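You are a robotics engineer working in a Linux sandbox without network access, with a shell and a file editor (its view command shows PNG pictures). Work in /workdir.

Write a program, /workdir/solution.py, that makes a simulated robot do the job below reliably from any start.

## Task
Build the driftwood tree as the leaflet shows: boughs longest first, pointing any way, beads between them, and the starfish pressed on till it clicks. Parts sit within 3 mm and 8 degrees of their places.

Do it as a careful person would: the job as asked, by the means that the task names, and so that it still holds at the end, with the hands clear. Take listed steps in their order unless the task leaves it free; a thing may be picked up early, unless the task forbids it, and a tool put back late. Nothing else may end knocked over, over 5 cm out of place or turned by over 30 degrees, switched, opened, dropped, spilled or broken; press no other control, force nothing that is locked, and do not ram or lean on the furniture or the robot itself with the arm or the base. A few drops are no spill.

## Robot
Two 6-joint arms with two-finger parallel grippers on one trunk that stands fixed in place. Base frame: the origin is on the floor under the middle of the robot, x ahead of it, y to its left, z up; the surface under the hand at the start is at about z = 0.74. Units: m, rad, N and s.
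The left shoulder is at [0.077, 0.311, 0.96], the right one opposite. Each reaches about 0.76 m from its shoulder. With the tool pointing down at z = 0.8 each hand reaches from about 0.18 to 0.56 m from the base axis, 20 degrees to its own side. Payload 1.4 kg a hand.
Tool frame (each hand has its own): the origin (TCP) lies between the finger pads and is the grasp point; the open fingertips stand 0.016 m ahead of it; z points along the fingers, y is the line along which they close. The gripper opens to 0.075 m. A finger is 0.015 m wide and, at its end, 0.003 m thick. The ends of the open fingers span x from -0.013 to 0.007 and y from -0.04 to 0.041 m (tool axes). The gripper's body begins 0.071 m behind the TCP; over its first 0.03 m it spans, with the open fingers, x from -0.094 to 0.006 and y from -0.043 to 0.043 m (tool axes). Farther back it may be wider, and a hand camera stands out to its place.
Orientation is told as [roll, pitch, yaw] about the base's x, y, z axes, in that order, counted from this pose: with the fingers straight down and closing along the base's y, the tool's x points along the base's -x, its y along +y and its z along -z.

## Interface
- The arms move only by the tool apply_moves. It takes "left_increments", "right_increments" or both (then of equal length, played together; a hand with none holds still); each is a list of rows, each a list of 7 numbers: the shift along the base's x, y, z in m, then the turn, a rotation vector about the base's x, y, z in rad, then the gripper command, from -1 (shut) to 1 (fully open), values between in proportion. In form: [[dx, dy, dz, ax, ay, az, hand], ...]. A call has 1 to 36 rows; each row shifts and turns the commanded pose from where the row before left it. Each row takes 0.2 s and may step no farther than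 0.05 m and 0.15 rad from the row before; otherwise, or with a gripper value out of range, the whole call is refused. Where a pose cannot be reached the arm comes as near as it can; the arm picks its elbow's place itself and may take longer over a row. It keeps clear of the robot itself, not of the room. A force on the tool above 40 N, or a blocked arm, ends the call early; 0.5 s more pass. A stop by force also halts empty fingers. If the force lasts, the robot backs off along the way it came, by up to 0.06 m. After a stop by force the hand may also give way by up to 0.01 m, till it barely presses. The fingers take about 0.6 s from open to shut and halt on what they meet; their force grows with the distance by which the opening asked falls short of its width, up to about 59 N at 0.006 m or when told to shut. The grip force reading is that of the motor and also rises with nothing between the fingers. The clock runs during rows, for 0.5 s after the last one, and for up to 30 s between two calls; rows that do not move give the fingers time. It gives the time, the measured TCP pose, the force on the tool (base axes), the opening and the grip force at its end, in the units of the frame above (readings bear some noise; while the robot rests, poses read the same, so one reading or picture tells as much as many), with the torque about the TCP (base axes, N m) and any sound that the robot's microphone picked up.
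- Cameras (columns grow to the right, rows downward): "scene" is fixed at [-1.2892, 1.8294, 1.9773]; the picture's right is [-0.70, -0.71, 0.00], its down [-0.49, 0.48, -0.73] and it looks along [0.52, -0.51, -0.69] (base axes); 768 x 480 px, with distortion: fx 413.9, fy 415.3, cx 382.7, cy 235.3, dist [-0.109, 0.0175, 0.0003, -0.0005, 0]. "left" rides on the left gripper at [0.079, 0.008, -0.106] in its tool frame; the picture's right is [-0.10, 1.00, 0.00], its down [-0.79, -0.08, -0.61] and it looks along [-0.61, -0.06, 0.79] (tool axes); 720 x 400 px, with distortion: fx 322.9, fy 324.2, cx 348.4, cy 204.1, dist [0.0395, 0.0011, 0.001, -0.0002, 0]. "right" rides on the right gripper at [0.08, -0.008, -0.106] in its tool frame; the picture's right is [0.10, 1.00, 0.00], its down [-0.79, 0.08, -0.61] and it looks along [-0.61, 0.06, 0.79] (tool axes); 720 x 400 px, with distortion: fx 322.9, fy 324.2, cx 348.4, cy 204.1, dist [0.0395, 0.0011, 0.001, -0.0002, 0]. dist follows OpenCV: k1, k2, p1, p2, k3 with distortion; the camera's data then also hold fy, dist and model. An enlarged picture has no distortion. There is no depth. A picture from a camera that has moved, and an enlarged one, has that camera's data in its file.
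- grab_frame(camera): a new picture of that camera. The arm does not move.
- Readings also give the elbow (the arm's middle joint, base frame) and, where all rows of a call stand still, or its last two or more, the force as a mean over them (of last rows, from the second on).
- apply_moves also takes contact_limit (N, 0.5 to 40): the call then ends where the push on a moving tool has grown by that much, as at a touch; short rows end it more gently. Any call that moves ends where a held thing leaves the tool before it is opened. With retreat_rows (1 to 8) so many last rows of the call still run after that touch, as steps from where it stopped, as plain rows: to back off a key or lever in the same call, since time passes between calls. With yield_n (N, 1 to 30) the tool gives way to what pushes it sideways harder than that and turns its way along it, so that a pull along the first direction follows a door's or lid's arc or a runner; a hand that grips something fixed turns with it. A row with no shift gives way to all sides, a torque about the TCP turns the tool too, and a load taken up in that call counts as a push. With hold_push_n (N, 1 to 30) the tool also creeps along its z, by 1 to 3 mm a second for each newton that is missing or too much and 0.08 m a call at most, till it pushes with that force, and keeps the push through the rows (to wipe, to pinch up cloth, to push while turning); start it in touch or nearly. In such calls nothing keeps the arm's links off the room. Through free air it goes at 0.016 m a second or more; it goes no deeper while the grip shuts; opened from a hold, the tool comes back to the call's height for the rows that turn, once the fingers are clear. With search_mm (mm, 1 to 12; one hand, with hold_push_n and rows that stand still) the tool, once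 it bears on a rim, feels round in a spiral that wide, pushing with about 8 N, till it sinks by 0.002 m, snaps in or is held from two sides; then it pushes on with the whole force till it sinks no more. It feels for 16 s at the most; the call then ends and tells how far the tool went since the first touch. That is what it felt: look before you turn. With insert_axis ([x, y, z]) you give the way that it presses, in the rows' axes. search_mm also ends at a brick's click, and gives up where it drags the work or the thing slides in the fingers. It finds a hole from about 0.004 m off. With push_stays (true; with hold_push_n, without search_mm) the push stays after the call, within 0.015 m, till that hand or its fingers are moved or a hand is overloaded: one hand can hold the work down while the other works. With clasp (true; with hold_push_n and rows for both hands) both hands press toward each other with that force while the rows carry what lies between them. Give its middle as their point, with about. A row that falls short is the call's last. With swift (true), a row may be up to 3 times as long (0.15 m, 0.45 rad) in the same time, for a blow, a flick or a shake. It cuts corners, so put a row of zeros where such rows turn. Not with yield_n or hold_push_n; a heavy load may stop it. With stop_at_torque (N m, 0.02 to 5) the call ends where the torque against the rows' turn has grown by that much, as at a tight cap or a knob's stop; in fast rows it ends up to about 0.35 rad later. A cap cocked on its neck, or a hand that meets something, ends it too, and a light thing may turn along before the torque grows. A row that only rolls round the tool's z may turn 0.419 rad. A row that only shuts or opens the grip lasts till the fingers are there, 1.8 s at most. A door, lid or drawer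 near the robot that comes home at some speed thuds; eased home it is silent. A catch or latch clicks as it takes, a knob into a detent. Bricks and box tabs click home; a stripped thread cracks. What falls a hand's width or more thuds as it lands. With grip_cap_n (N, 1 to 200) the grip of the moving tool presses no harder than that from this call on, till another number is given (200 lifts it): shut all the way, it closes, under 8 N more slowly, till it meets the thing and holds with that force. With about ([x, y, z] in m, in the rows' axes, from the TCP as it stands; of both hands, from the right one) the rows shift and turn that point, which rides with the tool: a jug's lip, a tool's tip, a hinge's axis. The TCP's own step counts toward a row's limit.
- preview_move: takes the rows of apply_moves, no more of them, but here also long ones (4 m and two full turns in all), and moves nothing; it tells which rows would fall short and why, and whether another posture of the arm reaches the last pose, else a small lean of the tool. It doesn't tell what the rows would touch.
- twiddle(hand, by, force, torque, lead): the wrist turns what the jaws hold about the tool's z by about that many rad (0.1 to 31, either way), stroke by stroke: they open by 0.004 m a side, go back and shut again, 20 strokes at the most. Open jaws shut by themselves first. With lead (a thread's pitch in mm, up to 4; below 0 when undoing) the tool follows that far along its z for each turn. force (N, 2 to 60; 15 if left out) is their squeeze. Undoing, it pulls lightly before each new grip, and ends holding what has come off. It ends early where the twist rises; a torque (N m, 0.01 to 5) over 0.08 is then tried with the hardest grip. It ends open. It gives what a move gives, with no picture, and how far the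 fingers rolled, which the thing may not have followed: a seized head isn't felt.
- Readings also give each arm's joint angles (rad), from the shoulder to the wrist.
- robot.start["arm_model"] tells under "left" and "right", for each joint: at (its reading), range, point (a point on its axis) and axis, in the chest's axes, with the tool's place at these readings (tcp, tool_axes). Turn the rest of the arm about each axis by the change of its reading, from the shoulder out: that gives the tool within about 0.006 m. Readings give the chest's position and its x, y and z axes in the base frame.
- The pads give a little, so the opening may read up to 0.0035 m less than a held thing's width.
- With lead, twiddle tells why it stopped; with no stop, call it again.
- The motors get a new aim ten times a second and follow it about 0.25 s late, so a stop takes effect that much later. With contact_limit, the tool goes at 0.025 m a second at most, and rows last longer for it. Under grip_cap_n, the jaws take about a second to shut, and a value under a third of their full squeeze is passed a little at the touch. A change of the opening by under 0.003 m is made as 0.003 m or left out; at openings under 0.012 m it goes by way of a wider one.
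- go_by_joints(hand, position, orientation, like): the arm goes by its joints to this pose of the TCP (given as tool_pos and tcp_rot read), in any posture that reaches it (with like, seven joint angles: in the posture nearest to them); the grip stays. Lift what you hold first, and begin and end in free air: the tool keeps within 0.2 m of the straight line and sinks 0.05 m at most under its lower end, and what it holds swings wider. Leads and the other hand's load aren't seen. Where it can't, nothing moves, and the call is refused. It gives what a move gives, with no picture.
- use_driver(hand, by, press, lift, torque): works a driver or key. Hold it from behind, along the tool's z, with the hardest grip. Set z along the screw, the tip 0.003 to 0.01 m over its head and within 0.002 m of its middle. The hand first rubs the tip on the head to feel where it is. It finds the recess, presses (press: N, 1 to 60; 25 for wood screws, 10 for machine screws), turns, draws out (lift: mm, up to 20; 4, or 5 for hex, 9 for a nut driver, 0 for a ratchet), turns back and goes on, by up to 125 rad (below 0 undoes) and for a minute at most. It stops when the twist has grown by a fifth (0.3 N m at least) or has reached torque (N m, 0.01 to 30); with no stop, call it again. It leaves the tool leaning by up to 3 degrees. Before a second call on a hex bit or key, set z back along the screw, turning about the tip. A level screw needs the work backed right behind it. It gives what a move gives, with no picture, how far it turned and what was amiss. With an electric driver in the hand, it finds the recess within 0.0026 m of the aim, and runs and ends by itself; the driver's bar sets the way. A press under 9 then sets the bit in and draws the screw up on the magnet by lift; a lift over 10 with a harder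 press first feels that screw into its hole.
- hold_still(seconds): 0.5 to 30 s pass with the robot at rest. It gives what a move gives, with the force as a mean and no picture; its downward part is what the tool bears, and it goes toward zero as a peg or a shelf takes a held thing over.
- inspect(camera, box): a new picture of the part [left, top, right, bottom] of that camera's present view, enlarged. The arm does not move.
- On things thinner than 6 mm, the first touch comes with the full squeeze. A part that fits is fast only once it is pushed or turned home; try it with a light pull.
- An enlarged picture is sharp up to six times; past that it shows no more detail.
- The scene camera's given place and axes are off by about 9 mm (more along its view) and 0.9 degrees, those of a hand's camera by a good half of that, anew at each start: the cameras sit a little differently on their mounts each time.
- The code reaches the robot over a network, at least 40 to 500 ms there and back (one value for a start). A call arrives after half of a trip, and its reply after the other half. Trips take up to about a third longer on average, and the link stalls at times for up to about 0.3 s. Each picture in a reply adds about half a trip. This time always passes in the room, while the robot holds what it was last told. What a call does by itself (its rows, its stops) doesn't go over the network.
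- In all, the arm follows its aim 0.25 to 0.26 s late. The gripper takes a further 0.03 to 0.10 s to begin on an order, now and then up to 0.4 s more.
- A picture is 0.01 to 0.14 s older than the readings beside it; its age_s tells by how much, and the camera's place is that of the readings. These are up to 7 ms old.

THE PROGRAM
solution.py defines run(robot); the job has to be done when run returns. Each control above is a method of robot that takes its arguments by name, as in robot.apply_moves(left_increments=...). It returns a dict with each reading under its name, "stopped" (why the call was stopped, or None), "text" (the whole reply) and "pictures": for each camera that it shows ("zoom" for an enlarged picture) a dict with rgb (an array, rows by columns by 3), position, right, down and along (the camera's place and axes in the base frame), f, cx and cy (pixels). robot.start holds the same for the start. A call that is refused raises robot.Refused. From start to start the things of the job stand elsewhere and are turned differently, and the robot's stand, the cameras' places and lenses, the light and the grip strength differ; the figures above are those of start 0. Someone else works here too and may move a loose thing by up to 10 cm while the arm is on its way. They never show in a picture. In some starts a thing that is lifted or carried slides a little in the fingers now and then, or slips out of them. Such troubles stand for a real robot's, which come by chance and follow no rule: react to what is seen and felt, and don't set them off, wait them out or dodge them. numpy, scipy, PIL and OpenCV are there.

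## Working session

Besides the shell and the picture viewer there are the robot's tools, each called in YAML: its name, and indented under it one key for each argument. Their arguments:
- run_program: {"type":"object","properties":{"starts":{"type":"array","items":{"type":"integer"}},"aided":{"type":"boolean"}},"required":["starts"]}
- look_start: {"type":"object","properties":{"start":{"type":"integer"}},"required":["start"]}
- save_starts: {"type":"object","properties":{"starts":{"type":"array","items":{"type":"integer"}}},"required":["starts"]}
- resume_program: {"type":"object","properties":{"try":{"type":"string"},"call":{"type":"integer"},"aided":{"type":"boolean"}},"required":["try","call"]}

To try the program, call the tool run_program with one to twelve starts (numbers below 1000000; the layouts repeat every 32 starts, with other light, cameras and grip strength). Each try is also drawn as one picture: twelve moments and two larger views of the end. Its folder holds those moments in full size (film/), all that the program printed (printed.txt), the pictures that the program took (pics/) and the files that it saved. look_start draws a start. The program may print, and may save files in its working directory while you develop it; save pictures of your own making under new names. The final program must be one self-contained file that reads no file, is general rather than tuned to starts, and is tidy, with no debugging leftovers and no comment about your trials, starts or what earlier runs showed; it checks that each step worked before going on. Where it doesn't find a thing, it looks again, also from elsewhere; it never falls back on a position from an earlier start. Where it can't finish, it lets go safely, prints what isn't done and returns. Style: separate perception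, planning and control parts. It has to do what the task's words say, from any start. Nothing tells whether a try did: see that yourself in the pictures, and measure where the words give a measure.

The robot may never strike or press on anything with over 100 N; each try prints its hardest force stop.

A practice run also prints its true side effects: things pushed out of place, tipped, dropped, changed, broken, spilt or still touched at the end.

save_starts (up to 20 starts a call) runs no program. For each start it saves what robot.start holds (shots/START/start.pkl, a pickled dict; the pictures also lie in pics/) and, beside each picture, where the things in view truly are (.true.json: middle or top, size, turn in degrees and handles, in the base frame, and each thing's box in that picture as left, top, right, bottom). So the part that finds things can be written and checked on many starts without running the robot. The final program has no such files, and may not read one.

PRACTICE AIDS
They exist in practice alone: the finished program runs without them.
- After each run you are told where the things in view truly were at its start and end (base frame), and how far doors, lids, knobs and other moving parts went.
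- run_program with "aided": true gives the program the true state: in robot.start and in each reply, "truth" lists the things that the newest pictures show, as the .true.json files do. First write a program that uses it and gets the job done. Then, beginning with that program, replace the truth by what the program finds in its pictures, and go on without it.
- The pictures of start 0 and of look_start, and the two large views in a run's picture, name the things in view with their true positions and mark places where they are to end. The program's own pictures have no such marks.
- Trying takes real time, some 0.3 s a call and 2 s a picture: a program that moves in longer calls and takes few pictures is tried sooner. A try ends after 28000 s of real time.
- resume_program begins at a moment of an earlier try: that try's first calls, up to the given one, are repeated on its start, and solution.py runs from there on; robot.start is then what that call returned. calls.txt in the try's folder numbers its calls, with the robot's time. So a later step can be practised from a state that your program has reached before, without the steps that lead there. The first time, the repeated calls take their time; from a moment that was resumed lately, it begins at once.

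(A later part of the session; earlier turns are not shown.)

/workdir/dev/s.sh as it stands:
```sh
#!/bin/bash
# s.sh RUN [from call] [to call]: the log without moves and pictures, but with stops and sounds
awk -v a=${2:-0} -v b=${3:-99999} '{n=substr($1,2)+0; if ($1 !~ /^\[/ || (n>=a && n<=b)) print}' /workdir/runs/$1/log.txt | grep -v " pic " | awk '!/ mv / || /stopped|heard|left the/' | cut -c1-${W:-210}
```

```bash
cd /workdir; cp /tmp/s.py dev/sol_030.py; dev/s.sh 030_start9 | grep -E "plan|SETBACK|rod|tip \[|  (white|bough|teal|green|star) " | cut -c1-150 | head -50; echo; W=190 dev/s.sh 030_start2 500 | grep -v -E "score|gauge|truth" | head -40; cat /tmp/dry1.txt
```

```text
[66] rod [0.4604 0.1957 0.985 ] [np.float64(0.4), np.float64(0.4), np.float64(0.3), np.float64(0.4), np.float64(0.9)]
[66] tip [0.4604 0.1957 0.985 ]
[66]    star [0.3334 0.0642 0.7466] -149 floor 0.7400 0 0.030 []
[66]    green [0.3554 0.4294 0.76  ] 0 floor 0.7480 3 0.030 []
[66]    white [0.361  0.3655 0.76  ] 0 floor 0.7480 8 0.030 []
[66]    teal [0.3669 0.4861 0.76  ] 0 floor 0.7480 5 0.030 []
[66]    white [0.4208 0.4787 0.76  ] 0 floor 0.7480 5 0.030 []
[66]    teal [0.4349 0.3604 0.76  ] 0 floor 0.7480 10 0.030 []
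[66]    bough [0.5083 0.3309 0.762 ] 10 floor 0.7480 12 0.067 [59. 74. 65. 65. 63. 75. 63. 68. 61. 71. 61. 70.]
[66]    green [ 0.394  -0.0293  0.76  ] 0 floor 0.7480 12 0.030 []
[66]    teal [ 0.4077 -0.0722  0.76  ] 0 floor 0.7480 12 0.030 []
[66]    bough [ 0.5277 -0.0781  0.762 ] 1 floor 0.7480 9 0.124 [131. 127. 132. 123. 134. 115. 133.]
[66]    bough [0.5369 0.0386 0.762 ] 3 floor 0.7480 9 0.086 [ 85.  98.  94.  85. 103.  85.  96.  96.  83.  96.]
[66]    bough [ 0.5149 -0.0214  0.762 ] 6 floor 0.7480 8 0.143 [149. 143. 155. 143. 151. 143. 152. 141. 151.]
[66]    white [0.3546 0.4294 0.76  ] 0 floor 0.7480 3 0.030 []
[66]    bough [0.464  0.5315 0.762 ] -11 floor 0.7480 8 0.181 [183. 175. 169.]
[66]    bough [0.4746 0.4133 0.762 ] -9 floor 0.7480 10 0.162 [145. 148. 159. 157. 155. 147. 143. 173. 151. 106. 149. 153. 157. 147.]
[66]    bough [0.5102 0.4667 0.762 ] -7 floor 0.7480 10 0.105 [ 97.  99.  95. 106.  99. 115.  97.]
[66]    bough [0.4741 0.3294 0.754 ] 8 floor 0.7400 7 0.143 [143. 137. 149. 143. 107. 143.  93.]
[66]    bough [ 0.4865 -0.1392  0.762 ] 5 floor 0.7480 7 0.200 [195.]
[66]    white [0.309  0.0687 0.76  ] 0 floor 0.7480 3 0.030 []
[66]    white [0.3647 0.0702 0.76  ] 0 floor 0.7480 2 0.030 []
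[66]    white [0.321  0.0884 0.76  ] 0 floor 0.7480 2 0.030 []
[66] plan 0 bough 0.200 [ 0.4865 -0.1392  0.762 ] left True [-0.0478 -0.      0.0042]
[103] plan 1 teal 0.030 [0.3669 0.4861 0.76  ] left True [-0.005  -0.003   0.0062]
[128] plan 2 bough 0.181 [0.464  0.5315 0.762 ] left True [-0.0478 -0.      0.0042]
[162] plan 3 teal 0.030 [0.4349 0.3604 0.76  ] left True [-0.0034 -0.0047  0.0062]
[191] plan 4 bough 0.162 [0.4745 0.4135 0.762 ] left True [-0.038  -0.      0.0038]
[196] SETBACK the bough does not lie as it seemed
[212] plan 4 bough 0.162 [0.4748 0.414  0.762 ] left True [-0.038  -0.      0.0038]
[242] plan 5 teal 0.030 [ 0.4077 -0.0722  0.76  ] left True [-0.004   0.0043  0.0062]
[267] plan 6 bough 0.143 [ 0.5145 -0.0213  0.762 ] left True [-0.0478 -0.      0.0042]
[296] plan 7 green 0.030 [0.3548 0.4301 0.76  ] left True [-0.0053 -0.0024  0.0062]
[322] plan 8 bough 0.124 [ 0.5271 -0.0778  0.762 ] left True [-0.01   -0.      0.0038]
[349] plan 9 green 0.030 [ 0.3944 -0.0288  0.76  ] left True [-0.0042  0.0041  0.0062]
[372] plan 10 bough 0.105 [0.5102 0.4669 0.762 ] left True [-0.0088 -0.      0.0042]
[464] plan 11 white 0.030 [0.3605 0.3658 0.76  ] left True [-0.0057 -0.0012  0.0062]
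[469] SETBACK the white is not where it was
[511] plan 11 white 0.030 [0.3604 0.3661 0.76  ] left True [-0.0057 -0.0013  0.0062]
[516] SETBACK the white is not where it was
[547] plan 11 white 0.030 [0.4208 0.4789 0.76  ] left True [-0.0055  0.0019  0.0062]
[552] SETBACK the white is not where it was
[1064] plan 11 white 0.030 [0.4201 0.4798 0.76  ] left True [-0.0055  0.0018  0.0062]
[1069] SETBACK the white is not where it was
[1103] plan 11 white 0.030 [0.4206 0.4798 0.76  ] left True [-0.0055  0.0019  0.0062]
[1108] SETBACK the white is not where it was
[1116] plan 11 white 0.030 [0.4207 0.479  0.76  ] left True [-0.0055  0.0019  0.0062]
[1121] SETBACK the white is not where it was
[1220] plan 11 white 0.030 [0.4208 0.4793 0.76  ] left True [-0.0055  0.0019  0.0062]
[1225] SETBACK the white is not where it was

[502] offset [-0.6076 -0.8472 12.1717]
[503] lower [-0.6478  0.411   0.5923]
[505] lower [ 0.2681 -0.0311  3.6151]
[509] stack 15 -3.0
[516] plan 15 star 0.030 [ 0.4418 -0.1307  0.7532] right False [ 0.0102  0.     -0.0167]
[519]   refit 0.63 miss 5.2
[519] SETBACK the star is not where it was
[525] plan 15 star 0.030 [ 0.4401 -0.1314  0.7548] right False [ 0.0072  0.     -0.0154]
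[528]   refit 0.64 miss 3.8
[530]   refit 0.65 miss 1.1
[548] plan 15 star 0.030 [ 0.3594 -0.1383  0.7474] right True [ 0.0112  0.     -0.012 ]
[551]   refit 0.64 miss 0.4
[553]   refit 0.64 miss 1.7
[566] offset [-5.8183  0.39   15.1111]
[571] offset [ 1.6696 -0.2895  8.6112]
[575] offset [-0.3491 -1.1713  7.3306]
[576]  mv r 13 lower/thread d [  0.    1.1 -25.2] p [0.5084, -0.0098, 1.0023] F [-0.9, -0.1, -0.2] w 0.0211 13.6 stopped in row 13 (right hand): the held thing left the tool; the commanded p
[576] lower [ 0.6409 -0.0105 10.6361]
[580] SETBACK the star has slipped out of the right hand
[585]   upright 0.57 [-1.8631 -1.8926 -0.9115] 0.9927711447700405 -64.91933625228593
[594]  mv r 6 _bear_down/press/press_star/step d [-27.2 -11.1 -66.2] p [0.5141, 0.0114, 1.0284] F [-0.4, -0.5, 0.3] w 0.0265 0.0 heard: snap stopped in row 6 (right hand): the arm was blocke
[594] press 19 True True
[599] cpu 88.09319914699999
20 OK 32 25s <white [-0.09  0.31]>
21 OK 32 27s <white [0.05 0.23]> (relay star@15)
22 OK 32 27s <white [0.04 0.12]>
23 OK 32 39s 
24 OK 32 36s <bough [0.13 0.31]>
25 OK 34 36s (relay star@15)
26 OK 32 60s <bough [0.12 0.15]>
27 OK 32 62s (relay star@15)
28 OK 32 30s <star [-0.   -0.17]>
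29 OK 32 30s 
30 OK 32 27s (relay bough@8)
31 OK 32 35s <bough [ 0.05 -0.36]> (relay star@15)
32 OK 32 28s <white [0.06 0.35]>
33 OK 32 32s <bough [0.01 0.23]>
34 OK 32 34s <bough [0.12 0.29]>
35 OK 32 28s <star [ 0.   -0.21]>
36 OK 32 29s (relay bough@8) (relay bough@14) noview:look_down:take
37 OK 32 26s (relay star@15 ROT)
38 OK 32 24s <star [-0.17 -0.13]>
39 OK 32 27s <white [0.04 0.3 ]> (relay star@15 ROT)
40 OK 32 28s 
41 OK 32 28s <bough [0.14 0.17]>
42 OK 32 25s <white [-0.12  0.24]> (relay star@15)
43 OK 32 32s <bough [0.02 0.13]>
44 OK 32 30s <star [-0.14 -0.14]>
45 OK 32 25s (relay star@15)
46 OK 32 24s <bough [ 0.16 -0.23]> (relay bough@12)
47 OK 32 29s 
48 OK 34 28s <white [-0.02  0.2 ]>
49 OK 32 34s (relay star@15)
50 OK 32 31s <star [-0.06 -0.13]> (relay bough@8)
51 OK 32 37s <white [0.08 0.33]> (relay star@15)
52 OK 34 27s 
53 OK 32 32s (relay star@15)
54 OK 32 31s 
55 FAIL 30 33s (relay star@15)*10
56 OK 32 31s (relay bough@8) (relay bough@14) noview:look_down:take
57 OK 32 24s 
58 OK 32 26s 
59 OK 32 22s (relay star@15)
60 OK 32 23s 
61 OK 32 23s 
62 OK 32 21s <green [-0.03  0.21]> noview:look_down:take
63 OK 32 29s 
64 OK 32 24s <teal [-0.11  0.34]> (relay star@15 ROT)
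65 OK 32 23s 
66 OK 32 26s 
67 OK 32 22s 
68 OK 32 25s 
69 OK 32 24s <star [-0.13 -0.2 ]>
70 OK 32 23s <star [ 0.   -0.16]> (relay bough@8) noview:look_down:take
71 OK 32 24s 
72 OK 32 20s <teal [-0.05 -0.33]> (relay star@15)
73 OK 32 26s (relay star@15)
74 OK 32 24s 
75 FAIL 30 27s <bough [0.09 0.07]> !14 h cannot be taken as it lies*10
76 OK 32 22s <bough [ 0.   -0.18]> (relay bough@8) (relay bough@14) noview:look_down:take
77 OK 32 22s (relay star@15 ROT)
78 FAIL 28 21s <bough [0.16 0.2 ]> !14 h cannot be taken as it lies*10
79 OK 32 20s <bough [0.02 0.35]>
```

View /workdir/runs/030_start0/film.png

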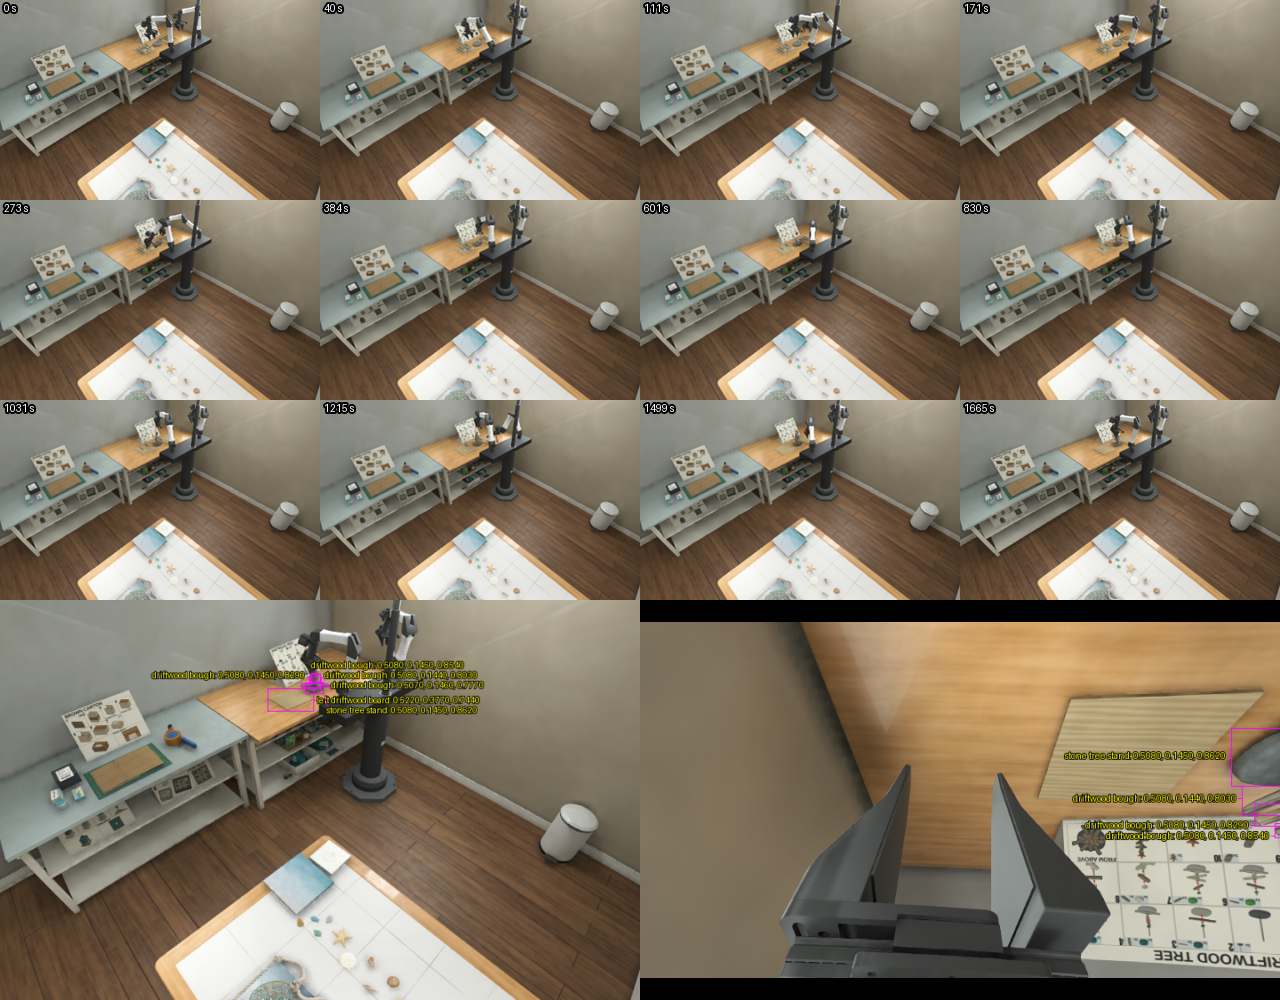

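```bash
cd /workdir; wc -l src/*.py; ls runs | tail -20
```

```text
   271 src/a_base.py
    69 src/b_vheld.py
   311 src/b_views.py
   139 src/b_wstar.py
   112 src/c_calib.py
   157 src/d_bench.py
   144 src/e_plan.py
   210 src/f_moves.py
   189 src/g_control.py
   228 src/h_scout.py
   232 src/i_job.py
  2062 total
016_start0
017_start0
018_start0
019_start0
020_start0
021_start0
022_start0
022_start2
022_start9
023_start0
023_start4
024_start0
025_start0
026_start0
027_start0
028_start0
029_start0
030_start0
030_start2
030_start9
```

```bash
cd /workdir; cat src/a_base.py src/b_vheld.py
```

```text
"""Builds the driftwood tree with a two-armed robot.

One hand takes a part and threads it on the rod while the other hand's camera watches from the side.
A part that cannot be taken to the rod as it lies is first laid down elsewhere.
Sections: constants, geometry, perception, planning, control, the job. Units: m, rad, N.
"""
import collections
import functools
import itertools
from dataclasses import dataclass, field, replace

import cv2
import numpy as np
from scipy import ndimage, optimize
from scipy.sparse import csgraph
from scipy.spatial.transform import Rotation

# ======================================================================================
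# Constants: the kit as its leaflet lists it, and the hand
# ======================================================================================

DEG = np.pi / 180
UP = np.array([0.0, 0.0, 1.0])
SIDES = ("left", "right")

WORK_MIDDLE = np.array([0.46, 0.05, 0.75])  # the part of the table that the hands can reach
WORK_HALF = (0.28, 0.65)
TABLE_Z = 0.740
BOARD_Z = 0.748
STONE_Z = 0.770
STONE_RADIUS = 0.074
ROD_TOP = 0.985
ROD_RADIUS = 0.003
ROD_CONE = 0.006
ROD_FLAT = 0.001
HOLE_RADIUS = 0.0037
BEAD_RADIUS = 0.012
BEAD_HEIGHT = 0.012
BOUGH_WIDTH = 0.024
BOUGH_HEIGHT = 0.014
BOUGH_LENGTHS = (0.200, 0.181, 0.162, 0.143, 0.124, 0.105, 0.086, 0.067)
BEAD_COLOURS = ("teal", "teal", "teal", "green", "green", "white", "white")
ORDER = [kind for colour in (*BEAD_COLOURS, "star") for kind in ("bough", colour)]

# The starfish's frame: its origin is the star's middle, z points away from the socket, x stands on the star's faces.
STAR_RADIUS = 0.0345
STAR_NOTCH = 0.013
STAR_TIP_WIDTH = 0.006
STAR_THICKNESS = 0.005
STAR_SHOULDER = 0.012  # the height of the side arms' upper edges
STAR_GRIP = np.array([0.0, 0.0, -0.010])  # between the two side notches
SOCKET_RADIUS = 0.012
SOCKET_MOUTH = -0.037
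SOCKET_SHOULDER = -0.018

FULL_OPENING = 0.075
FINGER_LENGTH = 0.087
FINGERTIP = np.array([0.006, 0.0, 0.016])  # the corner of a finger's end that faces the hand's camera
FINGERTIP_HALF_THICKNESS = 0.0012


class Setback(Exception):
    """A step has not worked."""


# ======================================================================================
# Geometry
# ======================================================================================

def unit(vector):
    return vector / np.linalg.norm(vector, axis=-1, keepdims=True)


def turn(rotation_vector):
    return cv2.Rodrigues(np.asarray(rotation_vector, float))[0]


def turn_between(start, end):
    """The rotation vector, in the base's axes, that takes the axes `start` to the axes `end`."""
    return Rotation.from_matrix(end @ start.T).as_rotvec()


def wrap(angle, period=2 * np.pi):
    return (angle + period / 2) % period - period / 2


def level(heading):
    """The level unit vector that points this way."""
    return np.array([np.cos(heading), np.sin(heading), 0.0])


def bearing(vector):
    return np.arctan2(vector[1], vector[0])


def angle_about(axis, start, end):
    start, end = start - axis * (axis @ start), end - axis * (axis @ end)
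    return np.arctan2(axis @ np.cross(start, end), start @ end)


FINGERS_DOWN = np.diag([-1.0, 1.0, -1.0])


def tool_axes(heading, pitch, roll=0.0):
    """Tool axes with the camera looking along `heading` and the fingers raised forward from straight down."""
    return turn([0, 0, heading]) @ turn([roll, 0, 0]) @ turn([0, -pitch, 0]) @ FINGERS_DOWN


@dataclass(frozen=True)
class Pose:
    p: np.ndarray
    R: np.ndarray

    @staticmethod
    def placing(point, place, axes):
        """The pose with these axes that brings `point` of its own frame to `place`."""
        return Pose(place - axes @ point, axes)

    def __matmul__(self, other):
        if isinstance(other, Pose):
            return Pose(self @ other.p, self.R @ other.R)
        return np.asarray(other) @ self.R.T + self.p

    def inverse(self):
        return Pose(-self.R.T @ self.p, self.R.T)

    def local(self, points):
        return (np.asarray(points) - self.p) @ self.R

    def shifted(self, shift):
        return Pose(self.p + shift, self.R)

    def way_to(self, goal, step, angle):
        """Evenly spaced poses up to and including `goal`."""
        shift, spin = goal.p - self.p, turn_between(self.R, goal.R)
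        count = int(max(np.linalg.norm(shift) / step, np.linalg.norm(spin) / angle)) + 1
        return [Pose(self.p + shift * k, turn(spin * k) @ self.R) for k in np.arange(1, count + 1) / count]


def corners(centre, half):
    """The eight corners of an upright box."""
    return centre + np.array(list(itertools.product((-1, 1), repeat=3))) * half


def block(start, end, radius, bottom, top):
    """An obstacle: all between two heights that lies within `radius` of a level line."""
    return np.array([*start[:2], *end[:2], radius, bottom, top])


def row_of_balls(start, end, radius, spacing):
    count = int(np.linalg.norm(np.subtract(end, start)) / spacing) + 2
    return np.column_stack([np.linspace(start, end, count), np.full(count, radius)])


def read_pose(reply, side):
    axes = Rotation.from_euler("xyz", reply[side + "_tcp_rot"]).as_matrix() @ FINGERS_DOWN
    return Pose(np.array(reply[side + "_tool_pos"], float), axes)


def picture_pose(picture):
    axes = Rotation.from_matrix(np.column_stack([picture["right"], picture["down"], picture["along"]]))
    return Pose(np.array(picture["position"], float), axes.as_matrix())


class Arm:
    """One arm's kinematics, and the errors that lie between its readings and its true pose."""

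    JOINTS = [0, 1, 3, 4, 5, 6]
    MIDDLE = np.array([0.0, 0.3, 1.3, 1.0, np.pi / 2, 0.0])
    LEAST_BEND = 33 * DEG  # of the elbow; the readings of a straighter arm cannot be trusted
    STIFFNESS = np.array([80.0, 80.0, 80.0, 11.0, 11.0, 11.0])  # N m per radian by which a joint lags its aim
    DROOP = 0.016  # of a wrist joint that bears the whole hand; the readings do not show it
    ERROR_SPREAD = np.r_[np.array([0.5, 1.4, 1.4, 2.0, 1.0, 1.5]) * DEG,  # the joints' offsets
                         np.full(3, 0.5 * DEG), 0.006, 0.004, 0.006,  # the camera's turn and shift on its mount
                         0.004, 0.008, 0.007, 0.007, 0.007, 0.005,  # the joints' gains
                         0.008, 0.004, 0.003, 0.003, 0.01]  # the shoulder's shift and lean

    def __init__(self, start, side):
        model, chest = start["arm_model"][side], np.array(start["chest position"])
        self.side = side
        self.at = np.array(model["at"])[self.JOINTS]
        self.limits = np.array(model["range"])[self.JOINTS]
        self.points = np.array(model["point"])[self.JOINTS] + chest
        self.axes = unit(np.array(model["axis"])[self.JOINTS])
        self.tool = Pose(np.array(model["tcp"]) + chest, Rotation.from_matrix(np.array(model["tool_axes"]).T).as_matrix())
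        self.shoulder = self.points[0]
        self.wrist = self.points[5] + self.axes[5] * (self.axes[5] @ (self.points[4] - self.points[5]))
        picture = start["pictures"][side]
        self.told_mount = read_pose(start, side).inverse() @ picture_pose(picture)
        self.lens = np.array([picture["f"], picture["cx"], picture["cy"]])
        self.frame_size = np.array(picture["rgb"].shape[1::-1])
        self.errors = np.zeros(len(self.ERROR_SPREAD))

    @property
    def mount(self):
        return Pose(self.told_mount.p + self.errors[9:12], turn(self.errors[6:9]) @ self.told_mount.R)

    @property
    def misplacement(self):
        """Takes the arm from where it is told to stand to where it truly does."""
        return Pose.placing(self.shoulder, self.shoulder + self.errors[18:21], turn([*self.errors[21:], 0]))

    def chain(self, joints):
        """The tool's pose and the places of the joints at these joint angles."""
        shift, axes, places = np.zeros(3), np.eye(3), []
        for point, axis, angle in zip(self.points, self.axes, joints - self.at):
            places.append(axes @ point + shift)
            axes = axes @ turn(axis * angle)
            shift = places[-1] - axes @ point
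        return Pose(shift, axes) @ self.tool, np.array(places)

    def joints_at(self, pose):
        """The joint angles for this pose of the tool, limits aside; None if it is too far away."""
        motion = pose @ self.tool.inverse()
        change = np.zeros(6)
        wrist = motion @ self.wrist - self.shoulder
        change[0] = angle_about(self.axes[0], self.wrist - self.shoulder, wrist)
        back = turn(-self.axes[0] * change[0])
        wrist, spin, hinge = back @ wrist + self.shoulder, back @ motion.R, self.axes[1]
        sense = np.sign(self.axes[4] @ np.cross(hinge, self.axes[5]))
        pitch = angle_about(hinge, self.axes[4], sense * np.cross(hinge, spin @ self.axes[5]))
        span = wrist - turn(hinge * pitch) @ (self.wrist - self.points[3]) - self.points[1]
        upper, fore = self.points[2] - self.points[1], self.points[3] - self.points[2]
        cosine = (span @ span - upper @ upper - fore @ fore) / (2 * np.linalg.norm(upper) * np.linalg.norm(fore))
        if abs(cosine) >= 1:
            return None
        change[2] = np.arccos(cosine) - angle_about(hinge, upper, fore)
        change[1] = angle_about(hinge, upper + turn(hinge * change[2]) @ fore, span)
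        change[3] = pitch - change[1] - change[2]
        spin = turn(-hinge * pitch) @ spin
        change[4] = angle_about(self.axes[4], self.axes[5], spin @ self.axes[5])
        spin = turn(-self.axes[4] * change[4]) @ spin
        change[5] = angle_about(self.axes[5], self.axes[4], spin @ self.axes[4])
        return wrap(self.at + change)

    def slack(self, pose):
        """How far the nearest joint is from its end when the tool truly has this pose."""
        joints = self.joints_at(self.misplacement.inverse() @ pose)
        if joints is None:
            return -1.0
        joints = joints - self.offsets(joints)
        return min(np.min(joints - self.limits[:, 0]), np.min(self.limits[:, 1] - joints), joints[2] - self.LEAST_BEND)

    def offsets(self, joints):
        pitch = np.pi - joints[1:4].sum()
        load = np.array([0, 0, 0, np.sin(pitch) * np.sin(joints[4]), np.cos(pitch) * np.cos(joints[4]), 0])
        return self.errors[:6] + self.errors[12:18] * (joints - self.MIDDLE) + self.DROOP * load

    def lag_under(self, joints, force):
        """By how much the joints have to be aimed past their places for the tool to push with this force."""
        levers = np.array([self.chain(joints + change)[0].p - self.chain(joints)[0].p for change in 1e-4 * np.eye(6)]) / 1e-4
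        return levers @ force / self.STIFFNESS

    def _offset(self, pose, joints, offsets):
        return self.chain(joints + offsets)[0] @ self.chain(joints)[0].inverse() @ pose

    def true_pose(self, reading, joints):
        return self.misplacement @ self._offset(reading, joints, self.offsets(joints))

    def reading_at(self, pose):
        """What the arm reads when the tool truly has this pose."""
        pose = self.misplacement.inverse() @ pose
        joints = self.joints_at(pose)
        return pose if joints is None else self._offset(pose, joints, -self.offsets(joints - self.offsets(joints)))

    def aimed(self, target, heading, elevation, distance, below=16 * DEG):
        """The tool pose whose camera looks down on `target`, which shows `below` its line of sight."""
        sight = self.mount.R[:, 2]
        pitch = np.pi / 2 - elevation - np.arctan2(-sight[0], sight[2]) + below
        place = target - distance * (level(heading) * np.cos(elevation) - UP * np.sin(elevation))
        return Pose.placing(self.mount.p, place, tool_axes(heading, pitch))


def facing_sheet(view, centre, half, step):
    """An upright patch of a view, square to the line of sight."""
    sight = unit(centre - view.camera.p)
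    right = unit(np.cross(sight, UP))
    return Sheet(view, centre, np.cross(sight, right), right, half, step, hidden=[])


def mean_over(image, area):
    return cv2.filter2D(image, -1, (area / area.sum()).astype(np.float32), borderType=cv2.BORDER_REPLICATE)


def best_pixel(view, sheet, response, reach, threshold):
    """Where a response is highest within `reach` of the sheet's middle; None if it stays under the threshold."""
    response = response * (np.hypot(*np.meshgrid(sheet.v, sheet.u)) < reach)
    'L' in globals() and L('    score %.2f / %.2f' % (response.max(), threshold))  # DEV
    if response.max() < threshold:
        return None
    return view.project(sheet.place(*np.unravel_index(response.argmax(), response.shape)))


def find_rod_tip(view, guess, reach, shaft):
    """The pixel of the rod's tip near `guess`, by the outline of its cone and of so much of its shaft; or None."""
    sheet = facing_sheet(view, guess, (reach + shaft + ROD_CONE, reach + 0.005), 0.0002)
    squash = np.sqrt(1 - unit(guess - view.camera.p)[2] ** 2)
    along, across = np.gradient(blurred(sheet.tones, 0.9), axis=(0, 1))
    count = round((shaft + ROD_CONE) * squash / sheet.step)
    down, right = np.mgrid[-count:count + 1, -25:26] * sheet.step
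    down /= squash
    width = np.interp(down, [0, ROD_CONE], [ROD_FLAT, ROD_RADIUS])
    sides = []
    for sense in (1, -1):
        parts = []
        for low, high, slope in ((0.0, ROD_CONE, (ROD_RADIUS - ROD_FLAT) / ROD_CONE), (ROD_CONE, np.inf, 0.0)):
            change = across - sense * slope * along
            strength = np.hypot(change.mean(2), 1.5 * (change[..., 0] - change[..., 2]))
            strength /= strength + 0.04
            on, beside = (mean_over(strength, (down >= low) & (down < high) & (abs(sense * right - width - gap) < 0.00015)) for gap in (0, 0.0012))
            parts.append(on - beside)
        beyond = mean_over(strength, (down < 0.001) & (down > -0.003) & (abs(sense * right - ROD_RADIUS) < 0.00015))
        sides.append((parts[0] + parts[1]) / 2 - 0.3 * beyond)
    return best_pixel(view, sheet, 0.6 * np.minimum(*sides) + 0.2 * sum(sides), reach, 0.3)


def find_slanted_hole(view, guess, reach):
    """The pixel of a hole near `guess` that is seen at a low angle: a dark oval in an even face; or None."""
    sheet = facing_sheet(view, guess, (reach + 0.005, reach + 0.007), 0.0002)
    tones = np.dstack([sheet.tones.max(2), np.ptp(sheet.tones, axis=2)])  # brightness and colourfulness
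    down, right = np.mgrid[-20:21, -30:31] * sheet.step
    steepness = abs(unit(view.camera.p - guess)[2])
    response = np.zeros(sheet.seen.shape)
    for squash, slant in itertools.product(np.maximum(steepness + np.array([-0.08, 0.0, 0.1]), 0.08), (-0.1, 0.0, 0.1)):
        high = down - slant * right
        core, inner, near, far = (np.hypot(right / (HOLE_RADIUS + gap), high / max(HOLE_RADIUS * squash + gap, 1e-4)) < 1 for gap in (-0.001, -0.0002, 0.0002, 0.0009))
        sectors = np.arctan2(high / squash, right) // (60 * DEG) % 6
        rim = np.array([mean_over(tones, far & ~near & (sectors == k)) for k in range(6)])
        pit = np.array([mean_over(tones[..., 0], inner & ~core & (sectors == k)) for k in range(6)])
        response = np.maximum(response, (rim[..., 0] - pit).min(0) - np.ptp(rim, axis=0) @ [0.3, 0.5])
    return best_pixel(view, sheet, response, reach, 0.11)


def solve_offset(measures):
    """The offset that fits these measures, each a direction and the distance along it; None if they are too few or disagree."""
    directions, distances = np.array([each[0] for each in measures]).reshape(-1, 3), np.array([each[1] for each in measures])
    if np.linalg.eigvalsh(directions.T @ directions)[0] < 0.14:
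        return None
    offset = np.linalg.lstsq(directions, distances, rcond=None)[0]
    return offset if np.linalg.norm(directions @ offset - distances) < 0.0015 else None
```

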